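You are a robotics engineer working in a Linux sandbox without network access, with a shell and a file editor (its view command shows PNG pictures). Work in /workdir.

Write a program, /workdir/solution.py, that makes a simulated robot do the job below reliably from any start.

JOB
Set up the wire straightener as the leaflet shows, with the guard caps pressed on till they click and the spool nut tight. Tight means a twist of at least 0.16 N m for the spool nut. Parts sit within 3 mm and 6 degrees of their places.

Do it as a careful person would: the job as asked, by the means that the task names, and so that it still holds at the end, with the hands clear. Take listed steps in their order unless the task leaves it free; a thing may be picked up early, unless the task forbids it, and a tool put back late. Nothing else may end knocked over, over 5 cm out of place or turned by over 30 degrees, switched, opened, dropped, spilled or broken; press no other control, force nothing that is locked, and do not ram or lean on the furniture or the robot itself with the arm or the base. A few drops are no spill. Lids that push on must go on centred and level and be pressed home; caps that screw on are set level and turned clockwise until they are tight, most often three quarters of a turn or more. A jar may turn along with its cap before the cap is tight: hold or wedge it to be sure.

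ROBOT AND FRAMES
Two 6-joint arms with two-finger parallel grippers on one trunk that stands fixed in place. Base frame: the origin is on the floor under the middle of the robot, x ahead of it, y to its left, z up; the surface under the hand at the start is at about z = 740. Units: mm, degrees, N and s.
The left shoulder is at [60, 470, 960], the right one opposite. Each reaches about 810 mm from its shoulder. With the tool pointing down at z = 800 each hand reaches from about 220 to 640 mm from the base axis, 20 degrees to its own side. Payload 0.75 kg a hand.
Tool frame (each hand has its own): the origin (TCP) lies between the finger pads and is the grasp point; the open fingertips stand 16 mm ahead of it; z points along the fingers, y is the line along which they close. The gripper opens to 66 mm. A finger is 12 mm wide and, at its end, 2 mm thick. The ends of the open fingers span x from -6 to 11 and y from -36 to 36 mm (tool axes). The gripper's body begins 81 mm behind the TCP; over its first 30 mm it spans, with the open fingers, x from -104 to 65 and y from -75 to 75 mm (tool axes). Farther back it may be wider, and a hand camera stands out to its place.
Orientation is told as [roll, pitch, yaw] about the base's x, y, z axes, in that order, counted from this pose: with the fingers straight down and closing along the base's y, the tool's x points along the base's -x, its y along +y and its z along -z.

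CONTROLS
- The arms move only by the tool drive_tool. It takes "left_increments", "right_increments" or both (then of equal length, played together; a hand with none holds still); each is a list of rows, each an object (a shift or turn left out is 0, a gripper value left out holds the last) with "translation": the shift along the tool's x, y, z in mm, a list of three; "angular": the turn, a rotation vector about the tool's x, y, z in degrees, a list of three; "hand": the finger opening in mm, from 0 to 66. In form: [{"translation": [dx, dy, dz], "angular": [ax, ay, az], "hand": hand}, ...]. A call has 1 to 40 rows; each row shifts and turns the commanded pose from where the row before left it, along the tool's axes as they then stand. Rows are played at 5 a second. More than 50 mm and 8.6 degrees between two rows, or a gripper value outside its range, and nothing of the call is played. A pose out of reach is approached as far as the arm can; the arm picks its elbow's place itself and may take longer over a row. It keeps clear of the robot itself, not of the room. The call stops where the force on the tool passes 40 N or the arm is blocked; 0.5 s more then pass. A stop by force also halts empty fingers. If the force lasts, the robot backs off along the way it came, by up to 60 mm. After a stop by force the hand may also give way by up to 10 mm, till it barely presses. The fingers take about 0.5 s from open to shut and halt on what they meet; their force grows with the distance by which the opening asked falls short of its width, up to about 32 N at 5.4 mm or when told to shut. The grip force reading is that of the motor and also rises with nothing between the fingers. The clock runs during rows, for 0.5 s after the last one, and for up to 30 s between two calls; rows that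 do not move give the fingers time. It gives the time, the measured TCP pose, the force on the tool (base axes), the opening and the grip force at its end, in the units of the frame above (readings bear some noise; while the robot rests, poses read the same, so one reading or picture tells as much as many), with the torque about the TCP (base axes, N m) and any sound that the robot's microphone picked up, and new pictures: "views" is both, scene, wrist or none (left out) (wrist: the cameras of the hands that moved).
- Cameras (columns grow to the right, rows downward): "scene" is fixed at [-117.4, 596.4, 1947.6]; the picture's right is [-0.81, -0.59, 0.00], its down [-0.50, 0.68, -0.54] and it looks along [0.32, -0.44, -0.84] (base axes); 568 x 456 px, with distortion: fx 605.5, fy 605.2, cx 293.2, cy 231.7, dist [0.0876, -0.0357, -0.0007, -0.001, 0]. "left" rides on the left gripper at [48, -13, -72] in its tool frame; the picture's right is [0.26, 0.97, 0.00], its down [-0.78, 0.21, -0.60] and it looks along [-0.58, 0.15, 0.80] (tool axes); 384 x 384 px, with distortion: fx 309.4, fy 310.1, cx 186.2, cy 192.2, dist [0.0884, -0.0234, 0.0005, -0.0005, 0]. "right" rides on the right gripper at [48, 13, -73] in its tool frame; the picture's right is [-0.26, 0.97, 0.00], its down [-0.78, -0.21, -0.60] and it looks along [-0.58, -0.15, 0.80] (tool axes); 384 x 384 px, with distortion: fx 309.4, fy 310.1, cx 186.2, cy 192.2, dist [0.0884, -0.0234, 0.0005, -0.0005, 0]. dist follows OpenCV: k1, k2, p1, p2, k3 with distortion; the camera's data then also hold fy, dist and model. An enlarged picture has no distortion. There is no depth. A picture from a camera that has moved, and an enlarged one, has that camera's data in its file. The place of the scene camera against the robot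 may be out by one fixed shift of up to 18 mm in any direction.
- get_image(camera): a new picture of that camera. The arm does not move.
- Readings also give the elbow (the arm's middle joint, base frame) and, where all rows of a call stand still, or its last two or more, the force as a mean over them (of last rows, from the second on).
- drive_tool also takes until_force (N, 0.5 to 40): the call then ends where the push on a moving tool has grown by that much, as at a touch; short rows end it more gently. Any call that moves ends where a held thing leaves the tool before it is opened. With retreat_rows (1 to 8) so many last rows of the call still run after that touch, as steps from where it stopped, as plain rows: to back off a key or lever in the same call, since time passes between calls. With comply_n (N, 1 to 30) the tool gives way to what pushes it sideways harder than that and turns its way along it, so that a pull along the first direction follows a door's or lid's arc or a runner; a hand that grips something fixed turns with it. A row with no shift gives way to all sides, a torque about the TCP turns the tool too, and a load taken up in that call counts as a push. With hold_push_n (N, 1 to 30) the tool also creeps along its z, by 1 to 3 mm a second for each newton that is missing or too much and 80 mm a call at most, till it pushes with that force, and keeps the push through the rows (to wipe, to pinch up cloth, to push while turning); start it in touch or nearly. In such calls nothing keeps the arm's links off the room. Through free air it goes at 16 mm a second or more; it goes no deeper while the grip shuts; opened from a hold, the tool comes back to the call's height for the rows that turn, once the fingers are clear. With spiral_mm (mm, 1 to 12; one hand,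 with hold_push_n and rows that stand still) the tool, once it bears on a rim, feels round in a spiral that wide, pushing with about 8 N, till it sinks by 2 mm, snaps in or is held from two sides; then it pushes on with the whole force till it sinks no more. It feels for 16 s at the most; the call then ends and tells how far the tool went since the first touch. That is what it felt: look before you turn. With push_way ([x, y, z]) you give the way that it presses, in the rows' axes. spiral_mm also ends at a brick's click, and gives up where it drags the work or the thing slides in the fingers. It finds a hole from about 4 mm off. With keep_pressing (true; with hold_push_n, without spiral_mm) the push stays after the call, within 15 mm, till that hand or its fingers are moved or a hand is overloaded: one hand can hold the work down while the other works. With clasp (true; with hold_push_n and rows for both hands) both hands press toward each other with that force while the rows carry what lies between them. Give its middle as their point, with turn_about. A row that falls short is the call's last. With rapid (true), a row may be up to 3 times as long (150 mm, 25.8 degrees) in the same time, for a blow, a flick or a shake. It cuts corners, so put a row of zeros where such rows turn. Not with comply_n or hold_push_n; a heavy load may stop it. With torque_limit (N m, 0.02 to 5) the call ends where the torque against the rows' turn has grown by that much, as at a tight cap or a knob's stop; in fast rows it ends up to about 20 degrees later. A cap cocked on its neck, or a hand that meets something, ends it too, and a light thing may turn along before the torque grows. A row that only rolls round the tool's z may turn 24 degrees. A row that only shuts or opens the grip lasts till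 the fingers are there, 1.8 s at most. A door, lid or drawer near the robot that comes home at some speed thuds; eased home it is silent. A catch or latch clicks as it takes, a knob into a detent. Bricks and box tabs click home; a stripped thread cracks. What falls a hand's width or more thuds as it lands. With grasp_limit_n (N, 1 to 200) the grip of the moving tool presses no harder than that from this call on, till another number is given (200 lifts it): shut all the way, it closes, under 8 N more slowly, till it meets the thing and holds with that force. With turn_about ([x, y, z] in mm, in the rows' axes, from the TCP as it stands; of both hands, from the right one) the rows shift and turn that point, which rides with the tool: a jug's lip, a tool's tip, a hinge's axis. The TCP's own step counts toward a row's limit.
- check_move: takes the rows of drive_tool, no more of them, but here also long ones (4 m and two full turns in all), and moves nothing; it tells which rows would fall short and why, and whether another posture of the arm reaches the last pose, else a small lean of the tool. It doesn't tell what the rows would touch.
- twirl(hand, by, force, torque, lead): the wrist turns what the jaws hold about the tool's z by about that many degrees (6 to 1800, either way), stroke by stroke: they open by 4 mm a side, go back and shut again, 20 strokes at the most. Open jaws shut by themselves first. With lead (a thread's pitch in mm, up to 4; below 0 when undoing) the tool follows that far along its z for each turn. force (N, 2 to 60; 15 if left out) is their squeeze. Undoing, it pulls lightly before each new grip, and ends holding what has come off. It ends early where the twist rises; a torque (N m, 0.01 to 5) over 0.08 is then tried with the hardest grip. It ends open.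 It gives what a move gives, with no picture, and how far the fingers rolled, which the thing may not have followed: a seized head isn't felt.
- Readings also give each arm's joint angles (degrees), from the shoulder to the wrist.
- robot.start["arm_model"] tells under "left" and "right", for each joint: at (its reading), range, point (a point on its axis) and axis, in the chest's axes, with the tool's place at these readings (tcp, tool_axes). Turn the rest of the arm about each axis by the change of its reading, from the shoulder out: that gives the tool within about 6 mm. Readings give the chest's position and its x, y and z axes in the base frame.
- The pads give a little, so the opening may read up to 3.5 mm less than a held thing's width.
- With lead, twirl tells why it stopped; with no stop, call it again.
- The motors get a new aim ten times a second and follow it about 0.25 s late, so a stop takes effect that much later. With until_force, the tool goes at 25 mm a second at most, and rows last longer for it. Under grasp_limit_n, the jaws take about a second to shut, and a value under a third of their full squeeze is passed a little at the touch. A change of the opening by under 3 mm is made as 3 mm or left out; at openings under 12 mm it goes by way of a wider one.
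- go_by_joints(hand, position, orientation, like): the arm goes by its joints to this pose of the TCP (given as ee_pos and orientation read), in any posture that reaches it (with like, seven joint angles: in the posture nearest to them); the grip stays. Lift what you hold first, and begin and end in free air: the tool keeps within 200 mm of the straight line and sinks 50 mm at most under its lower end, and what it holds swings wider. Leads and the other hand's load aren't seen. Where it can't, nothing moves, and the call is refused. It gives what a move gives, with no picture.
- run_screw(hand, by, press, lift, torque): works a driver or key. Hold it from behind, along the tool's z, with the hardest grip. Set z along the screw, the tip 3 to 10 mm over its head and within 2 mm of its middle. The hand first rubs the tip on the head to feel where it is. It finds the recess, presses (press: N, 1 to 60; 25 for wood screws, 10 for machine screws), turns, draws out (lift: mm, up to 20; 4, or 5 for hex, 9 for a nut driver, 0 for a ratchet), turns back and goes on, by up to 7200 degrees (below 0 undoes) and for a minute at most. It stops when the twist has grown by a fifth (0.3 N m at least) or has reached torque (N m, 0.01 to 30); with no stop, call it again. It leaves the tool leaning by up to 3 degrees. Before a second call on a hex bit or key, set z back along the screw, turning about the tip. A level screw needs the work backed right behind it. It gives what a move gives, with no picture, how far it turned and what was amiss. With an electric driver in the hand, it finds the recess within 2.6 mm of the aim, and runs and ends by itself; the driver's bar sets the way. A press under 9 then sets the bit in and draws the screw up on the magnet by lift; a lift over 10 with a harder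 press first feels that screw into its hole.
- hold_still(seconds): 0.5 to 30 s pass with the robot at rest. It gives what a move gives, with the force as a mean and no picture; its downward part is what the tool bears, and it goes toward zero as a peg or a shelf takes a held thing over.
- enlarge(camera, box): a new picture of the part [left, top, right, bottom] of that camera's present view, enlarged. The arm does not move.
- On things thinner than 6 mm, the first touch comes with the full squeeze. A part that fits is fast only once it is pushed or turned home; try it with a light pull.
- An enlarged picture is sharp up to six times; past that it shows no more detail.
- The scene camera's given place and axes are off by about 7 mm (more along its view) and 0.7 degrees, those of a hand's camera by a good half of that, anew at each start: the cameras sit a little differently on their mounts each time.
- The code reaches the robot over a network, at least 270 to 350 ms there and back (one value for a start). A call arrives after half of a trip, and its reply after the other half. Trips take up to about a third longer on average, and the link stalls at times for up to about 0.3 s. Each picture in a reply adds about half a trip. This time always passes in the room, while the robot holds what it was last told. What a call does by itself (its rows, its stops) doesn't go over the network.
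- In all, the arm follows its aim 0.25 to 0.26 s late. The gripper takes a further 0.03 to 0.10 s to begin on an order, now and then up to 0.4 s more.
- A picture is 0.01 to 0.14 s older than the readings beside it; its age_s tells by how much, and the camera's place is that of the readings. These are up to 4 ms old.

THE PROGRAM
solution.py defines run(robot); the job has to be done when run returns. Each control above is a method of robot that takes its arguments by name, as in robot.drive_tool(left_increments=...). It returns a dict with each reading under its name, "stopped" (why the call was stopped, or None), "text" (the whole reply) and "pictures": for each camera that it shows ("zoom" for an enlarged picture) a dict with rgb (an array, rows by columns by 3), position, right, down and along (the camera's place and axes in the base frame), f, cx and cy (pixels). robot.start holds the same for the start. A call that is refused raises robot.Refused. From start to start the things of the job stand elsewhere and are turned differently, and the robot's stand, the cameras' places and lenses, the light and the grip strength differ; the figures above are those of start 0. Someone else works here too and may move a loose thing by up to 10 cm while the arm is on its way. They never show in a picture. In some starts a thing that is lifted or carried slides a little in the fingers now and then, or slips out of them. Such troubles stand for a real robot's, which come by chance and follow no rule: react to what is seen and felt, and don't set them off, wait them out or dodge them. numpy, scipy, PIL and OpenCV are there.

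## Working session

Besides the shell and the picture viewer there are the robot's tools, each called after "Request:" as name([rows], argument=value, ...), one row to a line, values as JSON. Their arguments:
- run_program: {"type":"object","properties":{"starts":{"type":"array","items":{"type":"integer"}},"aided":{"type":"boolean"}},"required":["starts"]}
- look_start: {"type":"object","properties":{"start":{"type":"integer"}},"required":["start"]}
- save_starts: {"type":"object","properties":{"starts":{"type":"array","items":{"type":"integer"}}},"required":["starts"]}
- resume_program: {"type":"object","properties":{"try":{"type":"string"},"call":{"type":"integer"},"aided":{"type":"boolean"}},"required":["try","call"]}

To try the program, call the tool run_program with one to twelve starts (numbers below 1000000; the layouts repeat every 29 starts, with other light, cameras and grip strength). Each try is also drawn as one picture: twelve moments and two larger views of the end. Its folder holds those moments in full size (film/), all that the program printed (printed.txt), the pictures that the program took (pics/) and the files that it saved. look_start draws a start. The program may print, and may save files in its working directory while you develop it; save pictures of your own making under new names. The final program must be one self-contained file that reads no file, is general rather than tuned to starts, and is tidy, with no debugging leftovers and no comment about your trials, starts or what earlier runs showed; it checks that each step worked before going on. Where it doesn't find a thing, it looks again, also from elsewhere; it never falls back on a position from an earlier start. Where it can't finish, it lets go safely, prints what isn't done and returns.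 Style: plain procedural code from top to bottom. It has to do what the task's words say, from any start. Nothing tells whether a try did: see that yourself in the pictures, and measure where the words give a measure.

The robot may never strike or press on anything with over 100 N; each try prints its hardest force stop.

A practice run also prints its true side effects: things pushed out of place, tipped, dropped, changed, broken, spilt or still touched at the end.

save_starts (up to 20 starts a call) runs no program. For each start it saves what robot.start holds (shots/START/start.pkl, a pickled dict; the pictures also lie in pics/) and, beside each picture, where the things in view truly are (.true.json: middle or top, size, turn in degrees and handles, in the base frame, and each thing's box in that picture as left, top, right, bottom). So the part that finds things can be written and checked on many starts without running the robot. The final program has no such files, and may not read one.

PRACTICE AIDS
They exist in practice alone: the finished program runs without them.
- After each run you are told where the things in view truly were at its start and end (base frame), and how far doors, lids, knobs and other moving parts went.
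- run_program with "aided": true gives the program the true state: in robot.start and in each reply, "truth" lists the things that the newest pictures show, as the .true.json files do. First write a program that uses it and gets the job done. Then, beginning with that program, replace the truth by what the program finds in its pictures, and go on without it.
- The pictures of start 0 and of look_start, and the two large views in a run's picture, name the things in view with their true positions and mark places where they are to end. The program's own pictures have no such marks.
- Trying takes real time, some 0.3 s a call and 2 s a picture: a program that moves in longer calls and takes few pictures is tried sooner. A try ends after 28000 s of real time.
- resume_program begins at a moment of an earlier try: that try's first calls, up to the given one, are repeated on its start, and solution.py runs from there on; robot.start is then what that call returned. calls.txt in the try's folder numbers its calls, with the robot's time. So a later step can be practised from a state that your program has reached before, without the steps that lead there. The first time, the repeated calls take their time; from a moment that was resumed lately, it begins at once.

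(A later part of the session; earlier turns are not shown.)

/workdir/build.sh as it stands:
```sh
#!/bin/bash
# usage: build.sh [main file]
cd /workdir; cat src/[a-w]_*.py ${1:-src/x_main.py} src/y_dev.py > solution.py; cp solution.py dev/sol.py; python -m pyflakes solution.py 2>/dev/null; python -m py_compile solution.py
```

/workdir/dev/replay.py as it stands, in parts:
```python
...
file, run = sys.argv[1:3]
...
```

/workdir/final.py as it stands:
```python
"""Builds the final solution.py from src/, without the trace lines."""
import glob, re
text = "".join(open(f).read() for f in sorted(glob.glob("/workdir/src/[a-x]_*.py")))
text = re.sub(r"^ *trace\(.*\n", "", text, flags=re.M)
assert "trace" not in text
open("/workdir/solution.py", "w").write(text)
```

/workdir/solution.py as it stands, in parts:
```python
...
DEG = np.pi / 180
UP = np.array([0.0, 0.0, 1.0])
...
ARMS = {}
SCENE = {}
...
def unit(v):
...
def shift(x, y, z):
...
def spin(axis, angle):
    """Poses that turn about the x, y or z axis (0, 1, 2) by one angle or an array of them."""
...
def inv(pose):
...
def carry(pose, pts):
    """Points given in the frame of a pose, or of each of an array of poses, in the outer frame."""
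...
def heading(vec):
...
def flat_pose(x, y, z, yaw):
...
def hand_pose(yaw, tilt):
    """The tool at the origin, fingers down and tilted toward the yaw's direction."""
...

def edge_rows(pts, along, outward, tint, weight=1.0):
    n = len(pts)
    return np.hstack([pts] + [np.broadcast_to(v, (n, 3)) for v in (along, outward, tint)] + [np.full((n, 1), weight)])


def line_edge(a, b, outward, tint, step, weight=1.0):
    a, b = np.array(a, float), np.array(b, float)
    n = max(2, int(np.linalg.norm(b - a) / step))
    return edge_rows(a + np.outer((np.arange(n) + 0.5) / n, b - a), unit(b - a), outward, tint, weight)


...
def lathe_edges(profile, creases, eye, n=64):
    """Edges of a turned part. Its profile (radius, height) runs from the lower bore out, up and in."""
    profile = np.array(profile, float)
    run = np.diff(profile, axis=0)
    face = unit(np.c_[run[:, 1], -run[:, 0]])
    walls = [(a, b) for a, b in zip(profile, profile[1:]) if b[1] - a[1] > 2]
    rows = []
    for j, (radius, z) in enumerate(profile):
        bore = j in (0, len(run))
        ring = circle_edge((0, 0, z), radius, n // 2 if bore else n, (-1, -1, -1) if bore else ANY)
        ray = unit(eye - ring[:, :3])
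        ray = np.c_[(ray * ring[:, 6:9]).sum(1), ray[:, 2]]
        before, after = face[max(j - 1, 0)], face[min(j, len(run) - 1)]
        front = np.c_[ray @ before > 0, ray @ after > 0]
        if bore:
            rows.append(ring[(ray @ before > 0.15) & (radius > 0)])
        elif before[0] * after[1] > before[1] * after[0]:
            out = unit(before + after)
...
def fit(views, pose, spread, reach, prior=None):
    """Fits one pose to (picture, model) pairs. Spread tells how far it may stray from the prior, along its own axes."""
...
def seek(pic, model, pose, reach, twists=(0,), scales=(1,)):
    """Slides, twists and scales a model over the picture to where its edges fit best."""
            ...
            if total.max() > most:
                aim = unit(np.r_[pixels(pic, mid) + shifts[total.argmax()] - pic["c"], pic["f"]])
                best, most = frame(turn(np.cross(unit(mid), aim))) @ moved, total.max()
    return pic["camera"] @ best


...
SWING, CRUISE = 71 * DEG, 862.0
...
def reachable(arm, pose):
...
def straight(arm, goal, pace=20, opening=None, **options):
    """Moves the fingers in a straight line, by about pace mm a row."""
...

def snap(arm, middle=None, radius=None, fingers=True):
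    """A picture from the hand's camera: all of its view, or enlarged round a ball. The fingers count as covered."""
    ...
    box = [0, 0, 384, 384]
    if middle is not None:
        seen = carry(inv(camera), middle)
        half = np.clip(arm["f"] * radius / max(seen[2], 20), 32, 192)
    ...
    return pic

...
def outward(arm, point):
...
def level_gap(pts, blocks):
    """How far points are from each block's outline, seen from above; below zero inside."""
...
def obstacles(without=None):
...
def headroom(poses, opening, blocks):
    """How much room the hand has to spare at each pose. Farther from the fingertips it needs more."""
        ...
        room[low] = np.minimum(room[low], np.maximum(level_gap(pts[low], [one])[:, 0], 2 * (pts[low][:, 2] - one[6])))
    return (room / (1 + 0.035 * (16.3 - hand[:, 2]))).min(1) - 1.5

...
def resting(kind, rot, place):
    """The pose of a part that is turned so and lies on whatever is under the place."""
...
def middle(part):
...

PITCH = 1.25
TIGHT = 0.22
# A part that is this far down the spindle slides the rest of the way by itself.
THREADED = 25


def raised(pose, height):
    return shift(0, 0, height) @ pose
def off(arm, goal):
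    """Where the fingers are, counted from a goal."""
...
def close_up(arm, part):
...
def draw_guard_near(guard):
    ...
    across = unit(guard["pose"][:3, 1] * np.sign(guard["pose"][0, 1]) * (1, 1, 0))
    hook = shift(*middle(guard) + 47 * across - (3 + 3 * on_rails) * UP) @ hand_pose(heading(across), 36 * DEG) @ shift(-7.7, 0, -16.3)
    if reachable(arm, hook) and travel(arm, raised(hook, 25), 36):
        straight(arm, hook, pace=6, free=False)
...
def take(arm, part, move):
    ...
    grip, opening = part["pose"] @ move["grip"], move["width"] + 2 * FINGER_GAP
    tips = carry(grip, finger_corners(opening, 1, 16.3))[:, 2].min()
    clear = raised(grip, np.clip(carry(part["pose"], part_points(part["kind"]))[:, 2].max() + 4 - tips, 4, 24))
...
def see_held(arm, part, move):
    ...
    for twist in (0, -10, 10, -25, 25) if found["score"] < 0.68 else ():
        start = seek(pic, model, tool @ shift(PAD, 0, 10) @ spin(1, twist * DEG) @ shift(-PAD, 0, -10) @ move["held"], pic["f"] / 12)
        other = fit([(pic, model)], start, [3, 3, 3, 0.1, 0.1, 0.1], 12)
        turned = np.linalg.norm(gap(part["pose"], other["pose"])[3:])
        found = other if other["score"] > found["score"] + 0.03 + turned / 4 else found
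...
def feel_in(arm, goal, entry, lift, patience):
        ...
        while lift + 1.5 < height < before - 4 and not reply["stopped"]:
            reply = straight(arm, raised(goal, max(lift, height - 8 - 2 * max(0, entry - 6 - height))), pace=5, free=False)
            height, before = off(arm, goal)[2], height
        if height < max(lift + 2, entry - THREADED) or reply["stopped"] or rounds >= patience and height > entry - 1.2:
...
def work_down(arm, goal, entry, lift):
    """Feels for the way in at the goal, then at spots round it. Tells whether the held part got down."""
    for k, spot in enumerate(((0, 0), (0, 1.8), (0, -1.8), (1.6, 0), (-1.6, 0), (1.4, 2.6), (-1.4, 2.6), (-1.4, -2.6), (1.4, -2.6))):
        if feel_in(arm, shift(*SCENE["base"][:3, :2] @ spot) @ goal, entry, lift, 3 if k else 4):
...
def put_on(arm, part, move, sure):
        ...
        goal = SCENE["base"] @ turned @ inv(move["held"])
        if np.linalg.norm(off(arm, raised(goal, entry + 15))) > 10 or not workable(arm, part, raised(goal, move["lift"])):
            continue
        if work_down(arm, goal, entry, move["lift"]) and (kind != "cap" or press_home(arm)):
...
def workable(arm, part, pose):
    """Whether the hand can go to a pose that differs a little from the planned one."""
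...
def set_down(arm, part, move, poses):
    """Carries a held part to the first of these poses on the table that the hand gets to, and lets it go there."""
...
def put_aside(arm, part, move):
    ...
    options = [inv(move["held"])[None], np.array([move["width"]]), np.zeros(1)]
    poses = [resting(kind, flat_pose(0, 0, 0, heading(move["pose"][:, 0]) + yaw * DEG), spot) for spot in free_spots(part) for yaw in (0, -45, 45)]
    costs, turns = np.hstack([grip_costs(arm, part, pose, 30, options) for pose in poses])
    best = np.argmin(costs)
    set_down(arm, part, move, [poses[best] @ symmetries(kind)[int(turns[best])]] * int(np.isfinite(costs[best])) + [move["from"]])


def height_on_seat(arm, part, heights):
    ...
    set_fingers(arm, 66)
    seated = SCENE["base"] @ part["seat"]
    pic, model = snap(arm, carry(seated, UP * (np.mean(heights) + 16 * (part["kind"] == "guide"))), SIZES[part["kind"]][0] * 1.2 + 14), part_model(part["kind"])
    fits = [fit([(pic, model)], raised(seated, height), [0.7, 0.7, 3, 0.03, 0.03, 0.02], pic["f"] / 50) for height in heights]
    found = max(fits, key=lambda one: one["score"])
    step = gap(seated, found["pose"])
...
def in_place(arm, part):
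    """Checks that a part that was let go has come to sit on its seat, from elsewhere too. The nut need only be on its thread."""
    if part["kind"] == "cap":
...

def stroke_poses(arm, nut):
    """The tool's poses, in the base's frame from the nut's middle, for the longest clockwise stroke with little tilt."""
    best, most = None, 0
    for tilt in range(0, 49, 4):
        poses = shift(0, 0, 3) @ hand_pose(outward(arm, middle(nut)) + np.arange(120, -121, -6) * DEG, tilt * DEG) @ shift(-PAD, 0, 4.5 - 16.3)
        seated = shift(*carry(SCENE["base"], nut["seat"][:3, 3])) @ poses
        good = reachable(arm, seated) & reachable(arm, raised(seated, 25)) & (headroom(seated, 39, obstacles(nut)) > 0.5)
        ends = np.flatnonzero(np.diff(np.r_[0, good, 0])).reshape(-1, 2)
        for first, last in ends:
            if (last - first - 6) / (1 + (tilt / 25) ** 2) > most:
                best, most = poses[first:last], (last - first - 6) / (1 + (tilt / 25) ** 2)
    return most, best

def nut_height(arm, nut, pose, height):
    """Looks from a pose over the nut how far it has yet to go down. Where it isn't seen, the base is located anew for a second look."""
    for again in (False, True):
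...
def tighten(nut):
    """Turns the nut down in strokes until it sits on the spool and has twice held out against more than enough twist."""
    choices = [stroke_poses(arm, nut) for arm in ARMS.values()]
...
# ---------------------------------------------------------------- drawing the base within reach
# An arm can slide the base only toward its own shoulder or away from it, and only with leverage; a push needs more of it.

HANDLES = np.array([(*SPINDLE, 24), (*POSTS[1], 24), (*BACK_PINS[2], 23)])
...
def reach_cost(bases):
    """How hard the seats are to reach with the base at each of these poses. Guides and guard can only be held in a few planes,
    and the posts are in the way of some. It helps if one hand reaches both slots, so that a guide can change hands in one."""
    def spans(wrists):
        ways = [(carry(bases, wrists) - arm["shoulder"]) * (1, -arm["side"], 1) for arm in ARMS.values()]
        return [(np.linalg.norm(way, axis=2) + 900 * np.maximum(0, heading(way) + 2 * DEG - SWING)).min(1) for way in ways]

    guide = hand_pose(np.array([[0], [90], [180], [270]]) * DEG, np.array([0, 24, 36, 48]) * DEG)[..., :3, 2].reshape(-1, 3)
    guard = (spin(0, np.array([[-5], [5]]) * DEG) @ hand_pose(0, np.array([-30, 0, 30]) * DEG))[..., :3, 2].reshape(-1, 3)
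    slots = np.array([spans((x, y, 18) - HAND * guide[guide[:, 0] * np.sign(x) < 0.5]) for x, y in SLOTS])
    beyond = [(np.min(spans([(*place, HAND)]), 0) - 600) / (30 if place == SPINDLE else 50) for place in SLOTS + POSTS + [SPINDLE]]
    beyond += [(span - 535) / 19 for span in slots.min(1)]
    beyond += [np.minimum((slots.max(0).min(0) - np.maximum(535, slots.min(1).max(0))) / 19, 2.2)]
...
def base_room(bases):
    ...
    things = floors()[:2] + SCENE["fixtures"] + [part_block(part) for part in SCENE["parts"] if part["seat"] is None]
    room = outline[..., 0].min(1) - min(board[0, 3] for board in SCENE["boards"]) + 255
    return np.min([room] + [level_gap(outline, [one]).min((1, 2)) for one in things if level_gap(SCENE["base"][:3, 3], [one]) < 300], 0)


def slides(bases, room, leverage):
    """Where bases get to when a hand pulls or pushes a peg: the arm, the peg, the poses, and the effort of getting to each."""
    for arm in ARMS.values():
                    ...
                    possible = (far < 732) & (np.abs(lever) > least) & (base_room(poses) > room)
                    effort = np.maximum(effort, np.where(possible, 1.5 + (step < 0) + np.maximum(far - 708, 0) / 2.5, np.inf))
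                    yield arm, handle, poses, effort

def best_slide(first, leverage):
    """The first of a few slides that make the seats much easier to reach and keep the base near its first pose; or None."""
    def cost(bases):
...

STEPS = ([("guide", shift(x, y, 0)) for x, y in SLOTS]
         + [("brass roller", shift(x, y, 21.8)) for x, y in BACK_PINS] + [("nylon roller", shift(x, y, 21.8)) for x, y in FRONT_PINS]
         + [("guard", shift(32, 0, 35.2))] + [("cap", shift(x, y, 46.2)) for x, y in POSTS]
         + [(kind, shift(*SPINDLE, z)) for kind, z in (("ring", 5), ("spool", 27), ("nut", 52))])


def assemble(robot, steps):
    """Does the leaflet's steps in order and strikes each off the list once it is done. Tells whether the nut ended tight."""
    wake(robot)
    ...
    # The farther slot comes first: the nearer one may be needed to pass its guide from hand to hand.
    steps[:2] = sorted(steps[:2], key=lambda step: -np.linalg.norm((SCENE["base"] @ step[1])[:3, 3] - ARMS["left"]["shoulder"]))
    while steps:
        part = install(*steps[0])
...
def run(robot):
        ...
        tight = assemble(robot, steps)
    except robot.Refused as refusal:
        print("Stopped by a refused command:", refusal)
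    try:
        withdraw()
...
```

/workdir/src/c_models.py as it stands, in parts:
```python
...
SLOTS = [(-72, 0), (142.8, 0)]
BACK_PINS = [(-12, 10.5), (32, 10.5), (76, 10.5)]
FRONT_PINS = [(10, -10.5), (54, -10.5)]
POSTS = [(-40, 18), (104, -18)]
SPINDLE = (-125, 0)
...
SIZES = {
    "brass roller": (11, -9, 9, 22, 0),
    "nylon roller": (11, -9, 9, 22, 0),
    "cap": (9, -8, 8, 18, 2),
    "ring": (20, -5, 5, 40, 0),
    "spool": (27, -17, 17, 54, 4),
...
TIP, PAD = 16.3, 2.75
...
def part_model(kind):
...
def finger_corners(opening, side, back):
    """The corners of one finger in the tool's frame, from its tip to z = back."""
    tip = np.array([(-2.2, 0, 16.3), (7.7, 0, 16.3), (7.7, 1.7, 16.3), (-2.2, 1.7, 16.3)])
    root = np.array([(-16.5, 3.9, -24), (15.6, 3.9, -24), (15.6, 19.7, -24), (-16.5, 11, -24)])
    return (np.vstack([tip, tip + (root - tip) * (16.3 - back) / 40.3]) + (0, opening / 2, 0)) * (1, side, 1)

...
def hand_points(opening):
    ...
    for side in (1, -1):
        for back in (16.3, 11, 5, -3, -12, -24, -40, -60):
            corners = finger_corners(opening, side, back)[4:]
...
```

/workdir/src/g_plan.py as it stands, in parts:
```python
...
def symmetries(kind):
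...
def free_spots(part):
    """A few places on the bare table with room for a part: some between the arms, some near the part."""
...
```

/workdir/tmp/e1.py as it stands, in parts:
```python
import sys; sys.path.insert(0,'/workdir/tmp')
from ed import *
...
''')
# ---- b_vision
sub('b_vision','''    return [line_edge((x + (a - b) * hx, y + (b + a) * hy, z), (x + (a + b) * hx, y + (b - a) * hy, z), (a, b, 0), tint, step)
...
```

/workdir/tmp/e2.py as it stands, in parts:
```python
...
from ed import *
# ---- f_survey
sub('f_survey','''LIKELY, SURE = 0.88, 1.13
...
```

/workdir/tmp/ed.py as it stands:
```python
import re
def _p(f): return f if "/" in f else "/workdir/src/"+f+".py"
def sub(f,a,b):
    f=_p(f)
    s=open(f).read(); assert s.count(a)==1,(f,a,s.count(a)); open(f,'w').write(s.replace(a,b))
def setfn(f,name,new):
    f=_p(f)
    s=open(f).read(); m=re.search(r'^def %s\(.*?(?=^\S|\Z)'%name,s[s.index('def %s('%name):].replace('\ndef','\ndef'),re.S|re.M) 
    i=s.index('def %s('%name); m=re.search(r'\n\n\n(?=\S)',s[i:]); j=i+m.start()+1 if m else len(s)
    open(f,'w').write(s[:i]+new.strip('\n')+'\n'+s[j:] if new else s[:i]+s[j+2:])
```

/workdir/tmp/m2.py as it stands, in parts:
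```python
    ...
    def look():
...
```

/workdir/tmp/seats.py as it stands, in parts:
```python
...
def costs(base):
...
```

```bash
cd /workdir; cat > tmp/e3.py <<'EOF'
import sys; sys.path.insert(0,'/workdir/tmp')
from ed import *
s=open('/workdir/src/g_plan.py').read().rstrip('\n')+'\n'; open('/workdir/src/g_plan.py','w').write(s)
s=open('/workdir/src/c_models.py').read()
s=s.replace('''    tip = np.array([(-2.2, 0, 16.3), (7.7, 0, 16.3), (7.7, 1.7, 16.3), (-2.2, 1.7, 16.3)])''','''    tip = np.array([(-2.2, 0, TIP), (7.7, 0, TIP), (7.7, 1.7, TIP), (-2.2, 1.7, TIP)])''').replace('(16.3 - back) / 40.3','(TIP - back) / 40.3').replace('in (16.3, 11,','in (TIP, 11,')
open('/workdir/src/c_models.py','w').write(s)
sub('f_survey','(16.3 - hand','(TIP - hand')
# ---- h_act
sub('h_act','''PITCH = 1.25
TIGHT = 0.22
''','')
sub('h_act','''THREADED = 25
''','''THREADED = 25
# where a part is tried, along and across the base, if it doesn't go in where its seat was seen
SPOTS = ((0, 0), (0, 1.8), (0, -1.8), (1.6, 0), (-1.6, 0), (1.4, 2.6), (-1.4, 2.6), (-1.4, -2.6), (1.4, -2.6))
''')
sub('h_act','''enumerate(((0, 0), (0, 1.8), (0, -1.8), (1.6, 0), (-1.6, 0), (1.4, 2.6), (-1.4, 2.6), (-1.4, -2.6), (1.4, -2.6))):''','''enumerate(SPOTS):''')
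sub('h_act','''the nut

def stroke_poses''','''the nut

# the thread's pitch, and the twist in N m at which a stroke ends, with a margin over the 0.16 N m asked for
PITCH, TIGHT = 1.25, 0.22


def stroke_poses''')
sub('h_act','''    hook = shift(*middle(guard) + 47 * across - (3 + 3 * on_rails) * UP) @ hand_pose(heading(across), 36 * DEG) @ shift(-7.7, 0, -16.3)
''','''    behind = middle(guard) + 47 * across - (3 + 3 * on_rails) * UP
    hook = shift(*behind) @ hand_pose(heading(across), 36 * DEG) @ shift(-7.7, 0, -TIP)
''')
sub('h_act','finger_corners(opening, 1, 16.3)','finger_corners(opening, 1, TIP)')
sub('h_act','''        start = seek(pic, model, tool @ shift(PAD, 0, 10) @ spin(1, twist * DEG) @ shift(-PAD, 0, -10) @ move["held"], pic["f"] / 12)
        other = fit([(pic, model)], start, [3, 3, 3, 0.1, 0.1, 0.1], 12)
''','''        swung = tool @ shift(PAD, 0, 10) @ spin(1, twist * DEG) @ shift(-PAD, 0, -10) @ move["held"]
        other = fit([(pic, model)], seek(pic, model, swung, pic["f"] / 12), [3, 3, 3, 0.1, 0.1, 0.1], 12)
''')
sub('h_act','''            reply = straight(arm, raised(goal, max(lift, height - 8 - 2 * max(0, entry - 6 - height))), pace=5, free=False)
''','''            lower = max(lift, height - 8 - 2 * max(0, entry - 6 - height))
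            reply = straight(arm, raised(goal, lower), pace=5, free=False)
''')
sub('h_act','''        if np.linalg.norm(off(arm, raised(goal, entry + 15))) > 10 or not workable(arm, part, raised(goal, move["lift"])):
''','''        moved = np.linalg.norm(off(arm, raised(goal, entry + 15))) > 10
        if moved or not workable(arm, part, raised(goal, move["lift"])):
''')
sub('h_act','''    poses = [resting(kind, flat_pose(0, 0, 0, heading(move["pose"][:, 0]) + yaw * DEG), spot) for spot in free_spots(part) for yaw in (0, -45, 45)]
''','''    rots = spin(2, heading(move["pose"][:, 0]) + np.array([0, -45, 45]) * DEG)
    poses = [resting(kind, rot, spot) for spot in free_spots(part) for rot in rots]
''')
sub('h_act','''    set_down(arm, part, move, [poses[best] @ symmetries(kind)[int(turns[best])]] * int(np.isfinite(costs[best])) + [move["from"]])
''','''    handy = [poses[best] @ symmetries(kind)[int(turns[best])]] if np.isfinite(costs[best]) else []
    set_down(arm, part, move, handy + [move["from"]])
''')
sub('h_act','''    seated = SCENE["base"] @ part["seat"]
    pic, model = snap(arm, carry(seated, UP * (np.mean(heights) + 16 * (part["kind"] == "guide"))), SIZES[part["kind"]][0] * 1.2 + 14), part_model(part["kind"])
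    fits = [fit([(pic, model)], raised(seated, height), [0.7, 0.7, 3, 0.03, 0.03, 0.02], pic["f"] / 50) for height in heights]
''','''    seated, spread = SCENE["base"] @ part["seat"], [0.7, 0.7, 3, 0.03, 0.03, 0.02]
    pic, model = close_up(arm, dict(part, pose=seated @ shift(0, 0, np.mean(heights)))), part_model(part["kind"])
    fits = [fit([(pic, model)], raised(seated, height), spread, pic["f"] / 50) for height in heights]
''')
sub('h_act','''Checks that a part that was let go has come to sit on its seat, from elsewhere too. The nut need only be on its thread.''','''Checks that a part that was let go sits on its seat, from elsewhere too. The nut need only be on its thread.''')
sub('h_act','''    """The tool's poses, in the base's frame from the nut's middle, for the longest clockwise stroke with little tilt."""
    best, most = None, 0
''','''    """The longest clockwise stroke with little tilt: its worth, and the tool's poses counted from the nut's middle."""
    best, most = None, 0
    yaws = outward(arm, middle(nut)) + np.arange(120, -121, -6) * DEG
''')
sub('h_act','''hand_pose(outward(arm, middle(nut)) + np.arange(120, -121, -6) * DEG, tilt * DEG) @ shift(-PAD, 0, 4.5 - 16.3)''','''hand_pose(yaws, tilt * DEG) @ shift(-PAD, 0, 4.5 - TIP)''')
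sub('h_act','''        good = reachable(arm, seated) & reachable(arm, raised(seated, 25)) & (headroom(seated, 39, obstacles(nut)) > 0.5)
        ends = np.flatnonzero(np.diff(np.r_[0, good, 0])).reshape(-1, 2)
        for first, last in ends:
            if (last - first - 6) / (1 + (tilt / 25) ** 2) > most:
                best, most = poses[first:last], (last - first - 6) / (1 + (tilt / 25) ** 2)
''','''        roomy = headroom(seated, 39, obstacles(nut)) > 0.5
        good = roomy & reachable(arm, seated) & reachable(arm, raised(seated, 25))
        for first, last in np.flatnonzero(np.diff(np.r_[0, good, 0])).reshape(-1, 2):
            worth = (last - first - 6) / (1 + (tilt / 25) ** 2)
            if worth > most:
                best, most = poses[first:last], worth
''')
sub('h_act','''Looks from a pose over the nut how far it has yet to go down. Where it isn't seen, the base is located anew for a second look.''','''Looks how far the nut has yet to go down. Where it isn't seen, the base is located anew for a second look.''')
sub('h_act','''Turns the nut down in strokes until it sits on the spool and has twice held out against more than enough twist.''','''Turns the nut down in strokes until it sits on the spool and has twice held out against the full twist.''')
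# ---- i_base
sub('i_base','''# An arm can slide the base only toward its own shoulder or away from it, and only with leverage; a push needs more of it.
''','''# An arm can slide the base only toward its own shoulder or away from it, and only with leverage; a push needs more.
''')
sub('i_base','''    """How hard the seats are to reach with the base at each of these poses. Guides and guard can only be held in a few planes,
    and the posts are in the way of some. It helps if one hand reaches both slots, so that a guide can change hands in one."""
''','''    """How hard the seats are to reach with the base at each of these poses.
    Guides and guard can only be held in a few planes, and the posts are in the way of some.
    It helps if one hand reaches both slots, so that a guide can change hands in one."""
''')
sub('i_base','''        return [(np.linalg.norm(way, axis=2) + 900 * np.maximum(0, heading(way) + 2 * DEG - SWING)).min(1) for way in ways]
''','''        return [(np.linalg.norm(way, axis=2) + 900 * np.maximum(0, heading(way) + 2 * DEG - SWING)).min(1)
                for way in ways]
''')
sub('i_base','''    guide = hand_pose(np.array([[0], [90], [180], [270]]) * DEG, np.array([0, 24, 36, 48]) * DEG)[..., :3, 2].reshape(-1, 3)
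    guard = (spin(0, np.array([[-5], [5]]) * DEG) @ hand_pose(0, np.array([-30, 0, 30]) * DEG))[..., :3, 2].reshape(-1, 3)
''','''    guide = hand_pose(np.array([[0], [90], [180], [270]]) * DEG, np.array([0, 24, 36, 48]) * DEG)
    guard = spin(0, np.array([[-5], [5]]) * DEG) @ hand_pose(0, np.array([-30, 0, 30]) * DEG)
    guide, guard = (poses[..., :3, 2].reshape(-1, 3) for poses in (guide, guard))
''')
sub('i_base','''(30 if place == SPINDLE else 50) for place''','''(30 if place == SPINDLE else 50)
              for place''')
sub('i_base','''    room = outline[..., 0].min(1) - min(board[0, 3] for board in SCENE["boards"]) + 255
    return np.min([room] + [level_gap(outline, [one]).min((1, 2)) for one in things if level_gap(SCENE["base"][:3, 3], [one]) < 300], 0)
''','''    near = [one for one in things if level_gap(SCENE["base"][:3, 3], [one]) < 300]
    to_table_edge = outline[..., 0].min(1) - min(board[0, 3] for board in SCENE["boards"]) + 255
    return np.min([to_table_edge] + [level_gap(outline, [one]).min((1, 2)) for one in near], 0)
''')
sub('i_base','''Where bases get to when a hand pulls or pushes a peg: the arm, the peg, the poses, and the effort of getting to each.''','''Where bases get to when a hand pulls or pushes a peg: the arm, the peg, the poses, and the effort for each.''')
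sub('i_base','''                    effort = np.maximum(effort, np.where(possible, 1.5 + (step < 0) + np.maximum(far - 708, 0) / 2.5, np.inf))
''','''                    strain = 1.5 + (step < 0) + np.maximum(far - 708, 0) / 2.5
                    effort = np.maximum(effort, np.where(possible, strain, np.inf))
''')
sub('i_base','''The first of a few slides that make the seats much easier to reach and keep the base near its first pose; or None.''','''The first of a few slides that make the seats much easier to reach and move the base little; or None.''')
# ---- x_main
sub('x_main','''STEPS = ([("guide", shift(x, y, 0)) for x, y in SLOTS]
         + [("brass roller", shift(x, y, 21.8)) for x, y in BACK_PINS] + [("nylon roller", shift(x, y, 21.8)) for x, y in FRONT_PINS]
         + [("guard", shift(32, 0, 35.2))] + [("cap", shift(x, y, 46.2)) for x, y in POSTS]
         + [(kind, shift(*SPINDLE, z)) for kind, z in (("ring", 5), ("spool", 27), ("nut", 52))])
''','''# the leaflet's steps: each part and its seat in the base's frame
STEPS = ([("guide", shift(x, y, 0)) for x, y in SLOTS]
         + [("brass roller", shift(x, y, 21.8)) for x, y in BACK_PINS]
         + [("nylon roller", shift(x, y, 21.8)) for x, y in FRONT_PINS]
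         + [("guard", shift(32, 0, 35.2))]
         + [("cap", shift(x, y, 46.2)) for x, y in POSTS]
         + [("ring", shift(*SPINDLE, 5)), ("spool", shift(*SPINDLE, 27)), ("nut", shift(*SPINDLE, 52))])
''')
sub('x_main','''Does the leaflet's steps in order and strikes each off the list once it is done. Tells whether the nut ended tight.''','''Does the steps in order and strikes each off the list once it is done. Tells whether the nut ended tight.''')
sub('x_main','''    steps[:2] = sorted(steps[:2], key=lambda step: -np.linalg.norm((SCENE["base"] @ step[1])[:3, 3] - ARMS["left"]["shoulder"]))
''','''    shoulder = carry(inv(SCENE["base"]), ARMS["left"]["shoulder"])
    steps[:2] = sorted(steps[:2], key=lambda step: -np.linalg.norm(step[1][:3, 3] - shoulder))
''')
sub('x_main','''    except robot.Refused as refusal:
        print("Stopped by a refused command:", refusal)
''','''    except (robot.Refused, ValueError, cv2.error) as trouble:
        print("The work had to stop:", trouble)
''')
sub('x_main','''    except robot.Refused as refusal:
        print("The hands could not be withdrawn:", refusal)
''','''    except (robot.Refused, ValueError, cv2.error) as trouble:
        print("The hands could not be withdrawn:", trouble)
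''')
EOF
./py tmp/e3.py; python final.py; awk 'length>120 {print NR": "$0}' solution.py; grep -n "16\.3" solution.py
cat > dev/lint.py <<'EOF'
import ast, sys, builtins, symtable
src=open(sys.argv[1]).read(); t=ast.parse(src)
top={n.name for n in t.body if isinstance(n,ast.FunctionDef)}|{x.id for n in t.body if isinstance(n,ast.Assign) for tt in n.targets for x in ast.walk(tt) if isinstance(x,ast.Name)}|{(a.asname or a.name) for n in t.body if isinstance(n,(ast.Import,ast.ImportFrom)) for a in n.names}
loads={x.id for x in ast.walk(t) if isinstance(x,ast.Name) and isinstance(x.ctx,ast.Load)}
print("unused globals",top-loads)
for f in t.body:
    if isinstance(f,ast.FunctionDef):
        st={x.id for x in ast.walk(f) if isinstance(x,ast.Name) and isinstance(x.ctx,ast.Store)}|{a.arg for a in ast.walk(f) if isinstance(a,ast.arg)}|{x.name for x in ast.walk(f) if isinstance(x,(ast.FunctionDef,ast.ExceptHandler)) and x is not f}
        ld={x.id for x in ast.walk(f) if isinstance(x,ast.Name) and isinstance(x.ctx,ast.Load)}
        if st-ld-{'_'}: print(f.name,"unused",st-ld-{'_'})
        if ld-st-top-set(dir(builtins)): print(f.name,"UNDEFINED",ld-st-top-set(dir(builtins)))
        if st&top: print(f.name,"shadows",st&top)
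EOF
python dev/lint.py solution.py; grep -n -B2 -A1 '^$' solution.py | awk '/^[0-9]+-$|^[0-9]+:$/{c++; if(c>2) print; next} {c=0}'
```

```text
378:TIP, PAD = 16.3, 2.75
unused globals set()
edge_rows shadows {'outward'}
line_edge shadows {'outward'}
lathe_edges shadows {'run'}
seek shadows {'aim'}
regain_command unused {None}
snap shadows {'middle'}
```

```bash
cd /workdir; cat > tmp/e4.py <<'EOF'
import sys; sys.path.insert(0,'/workdir/tmp')
from ed import *
sub('b_vision','def edge_rows(pts, along, outward, tint','def edge_rows(pts, along, out, tint')
sub('b_vision','(along, outward, tint)]','(along, out, tint)]')
sub('b_vision','def line_edge(a, b, outward, tint','def line_edge(a, b, out, tint')
sub('b_vision','unit(b - a), outward, tint','unit(b - a), out, tint')
sub('b_vision','''    run = np.diff(profile, axis=0)
    face = unit(np.c_[run[:, 1], -run[:, 0]])''','''    sides = np.diff(profile, axis=0)
    face = unit(np.c_[sides[:, 1], -sides[:, 0]])''')
sub('b_vision','(0, len(run))','(0, len(sides))')
sub('b_vision','len(run) - 1','len(sides) - 1')
sub('b_vision','aim = unit(np.r_','ray = unit(np.r_')
sub('b_vision','unit(mid), aim)','unit(mid), ray)')
sub('d_arm','def snap(arm, middle=None','def snap(arm, centre=None')
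sub('d_arm','if middle is not None','if centre is not None')
sub('d_arm','carry(inv(camera), middle)','carry(inv(camera), centre)')
EOF
./py tmp/e4.py; python final.py; python dev/lint.py solution.py; cp solution.py tmp/final_b.py; export OMP_NUM_THREADS=1; (for r in 210 211 221; do python dev/replay.py tmp/final_b.py 029_start$r; done) & (for r in 220 208 227; do python dev/replay.py tmp/final_b.py 029_start$r; done); wait
```

```text
unused globals {'run'}
regain_command unused {None}
The wire straightener is set up.
029_start210 calls 617 of 617 worst 0 87 s
The wire straightener is set up.
029_start220 calls 696 of 696 worst 0 180 s
The wire straightener is set up.
029_start211 calls 576 of 576 worst 0 216 s
The wire straightener is set up.
029_start208 calls 648 of 648 worst 0 148 s
The wire straightener is set up.
029_start221 calls 601 of 601 worst 0 111 s
The wire straightener is set up.
029_start227 calls 540 of 540 worst 0 168 s
```

```bash
cd /workdir; ./build.sh
```

```text
(no output)
```

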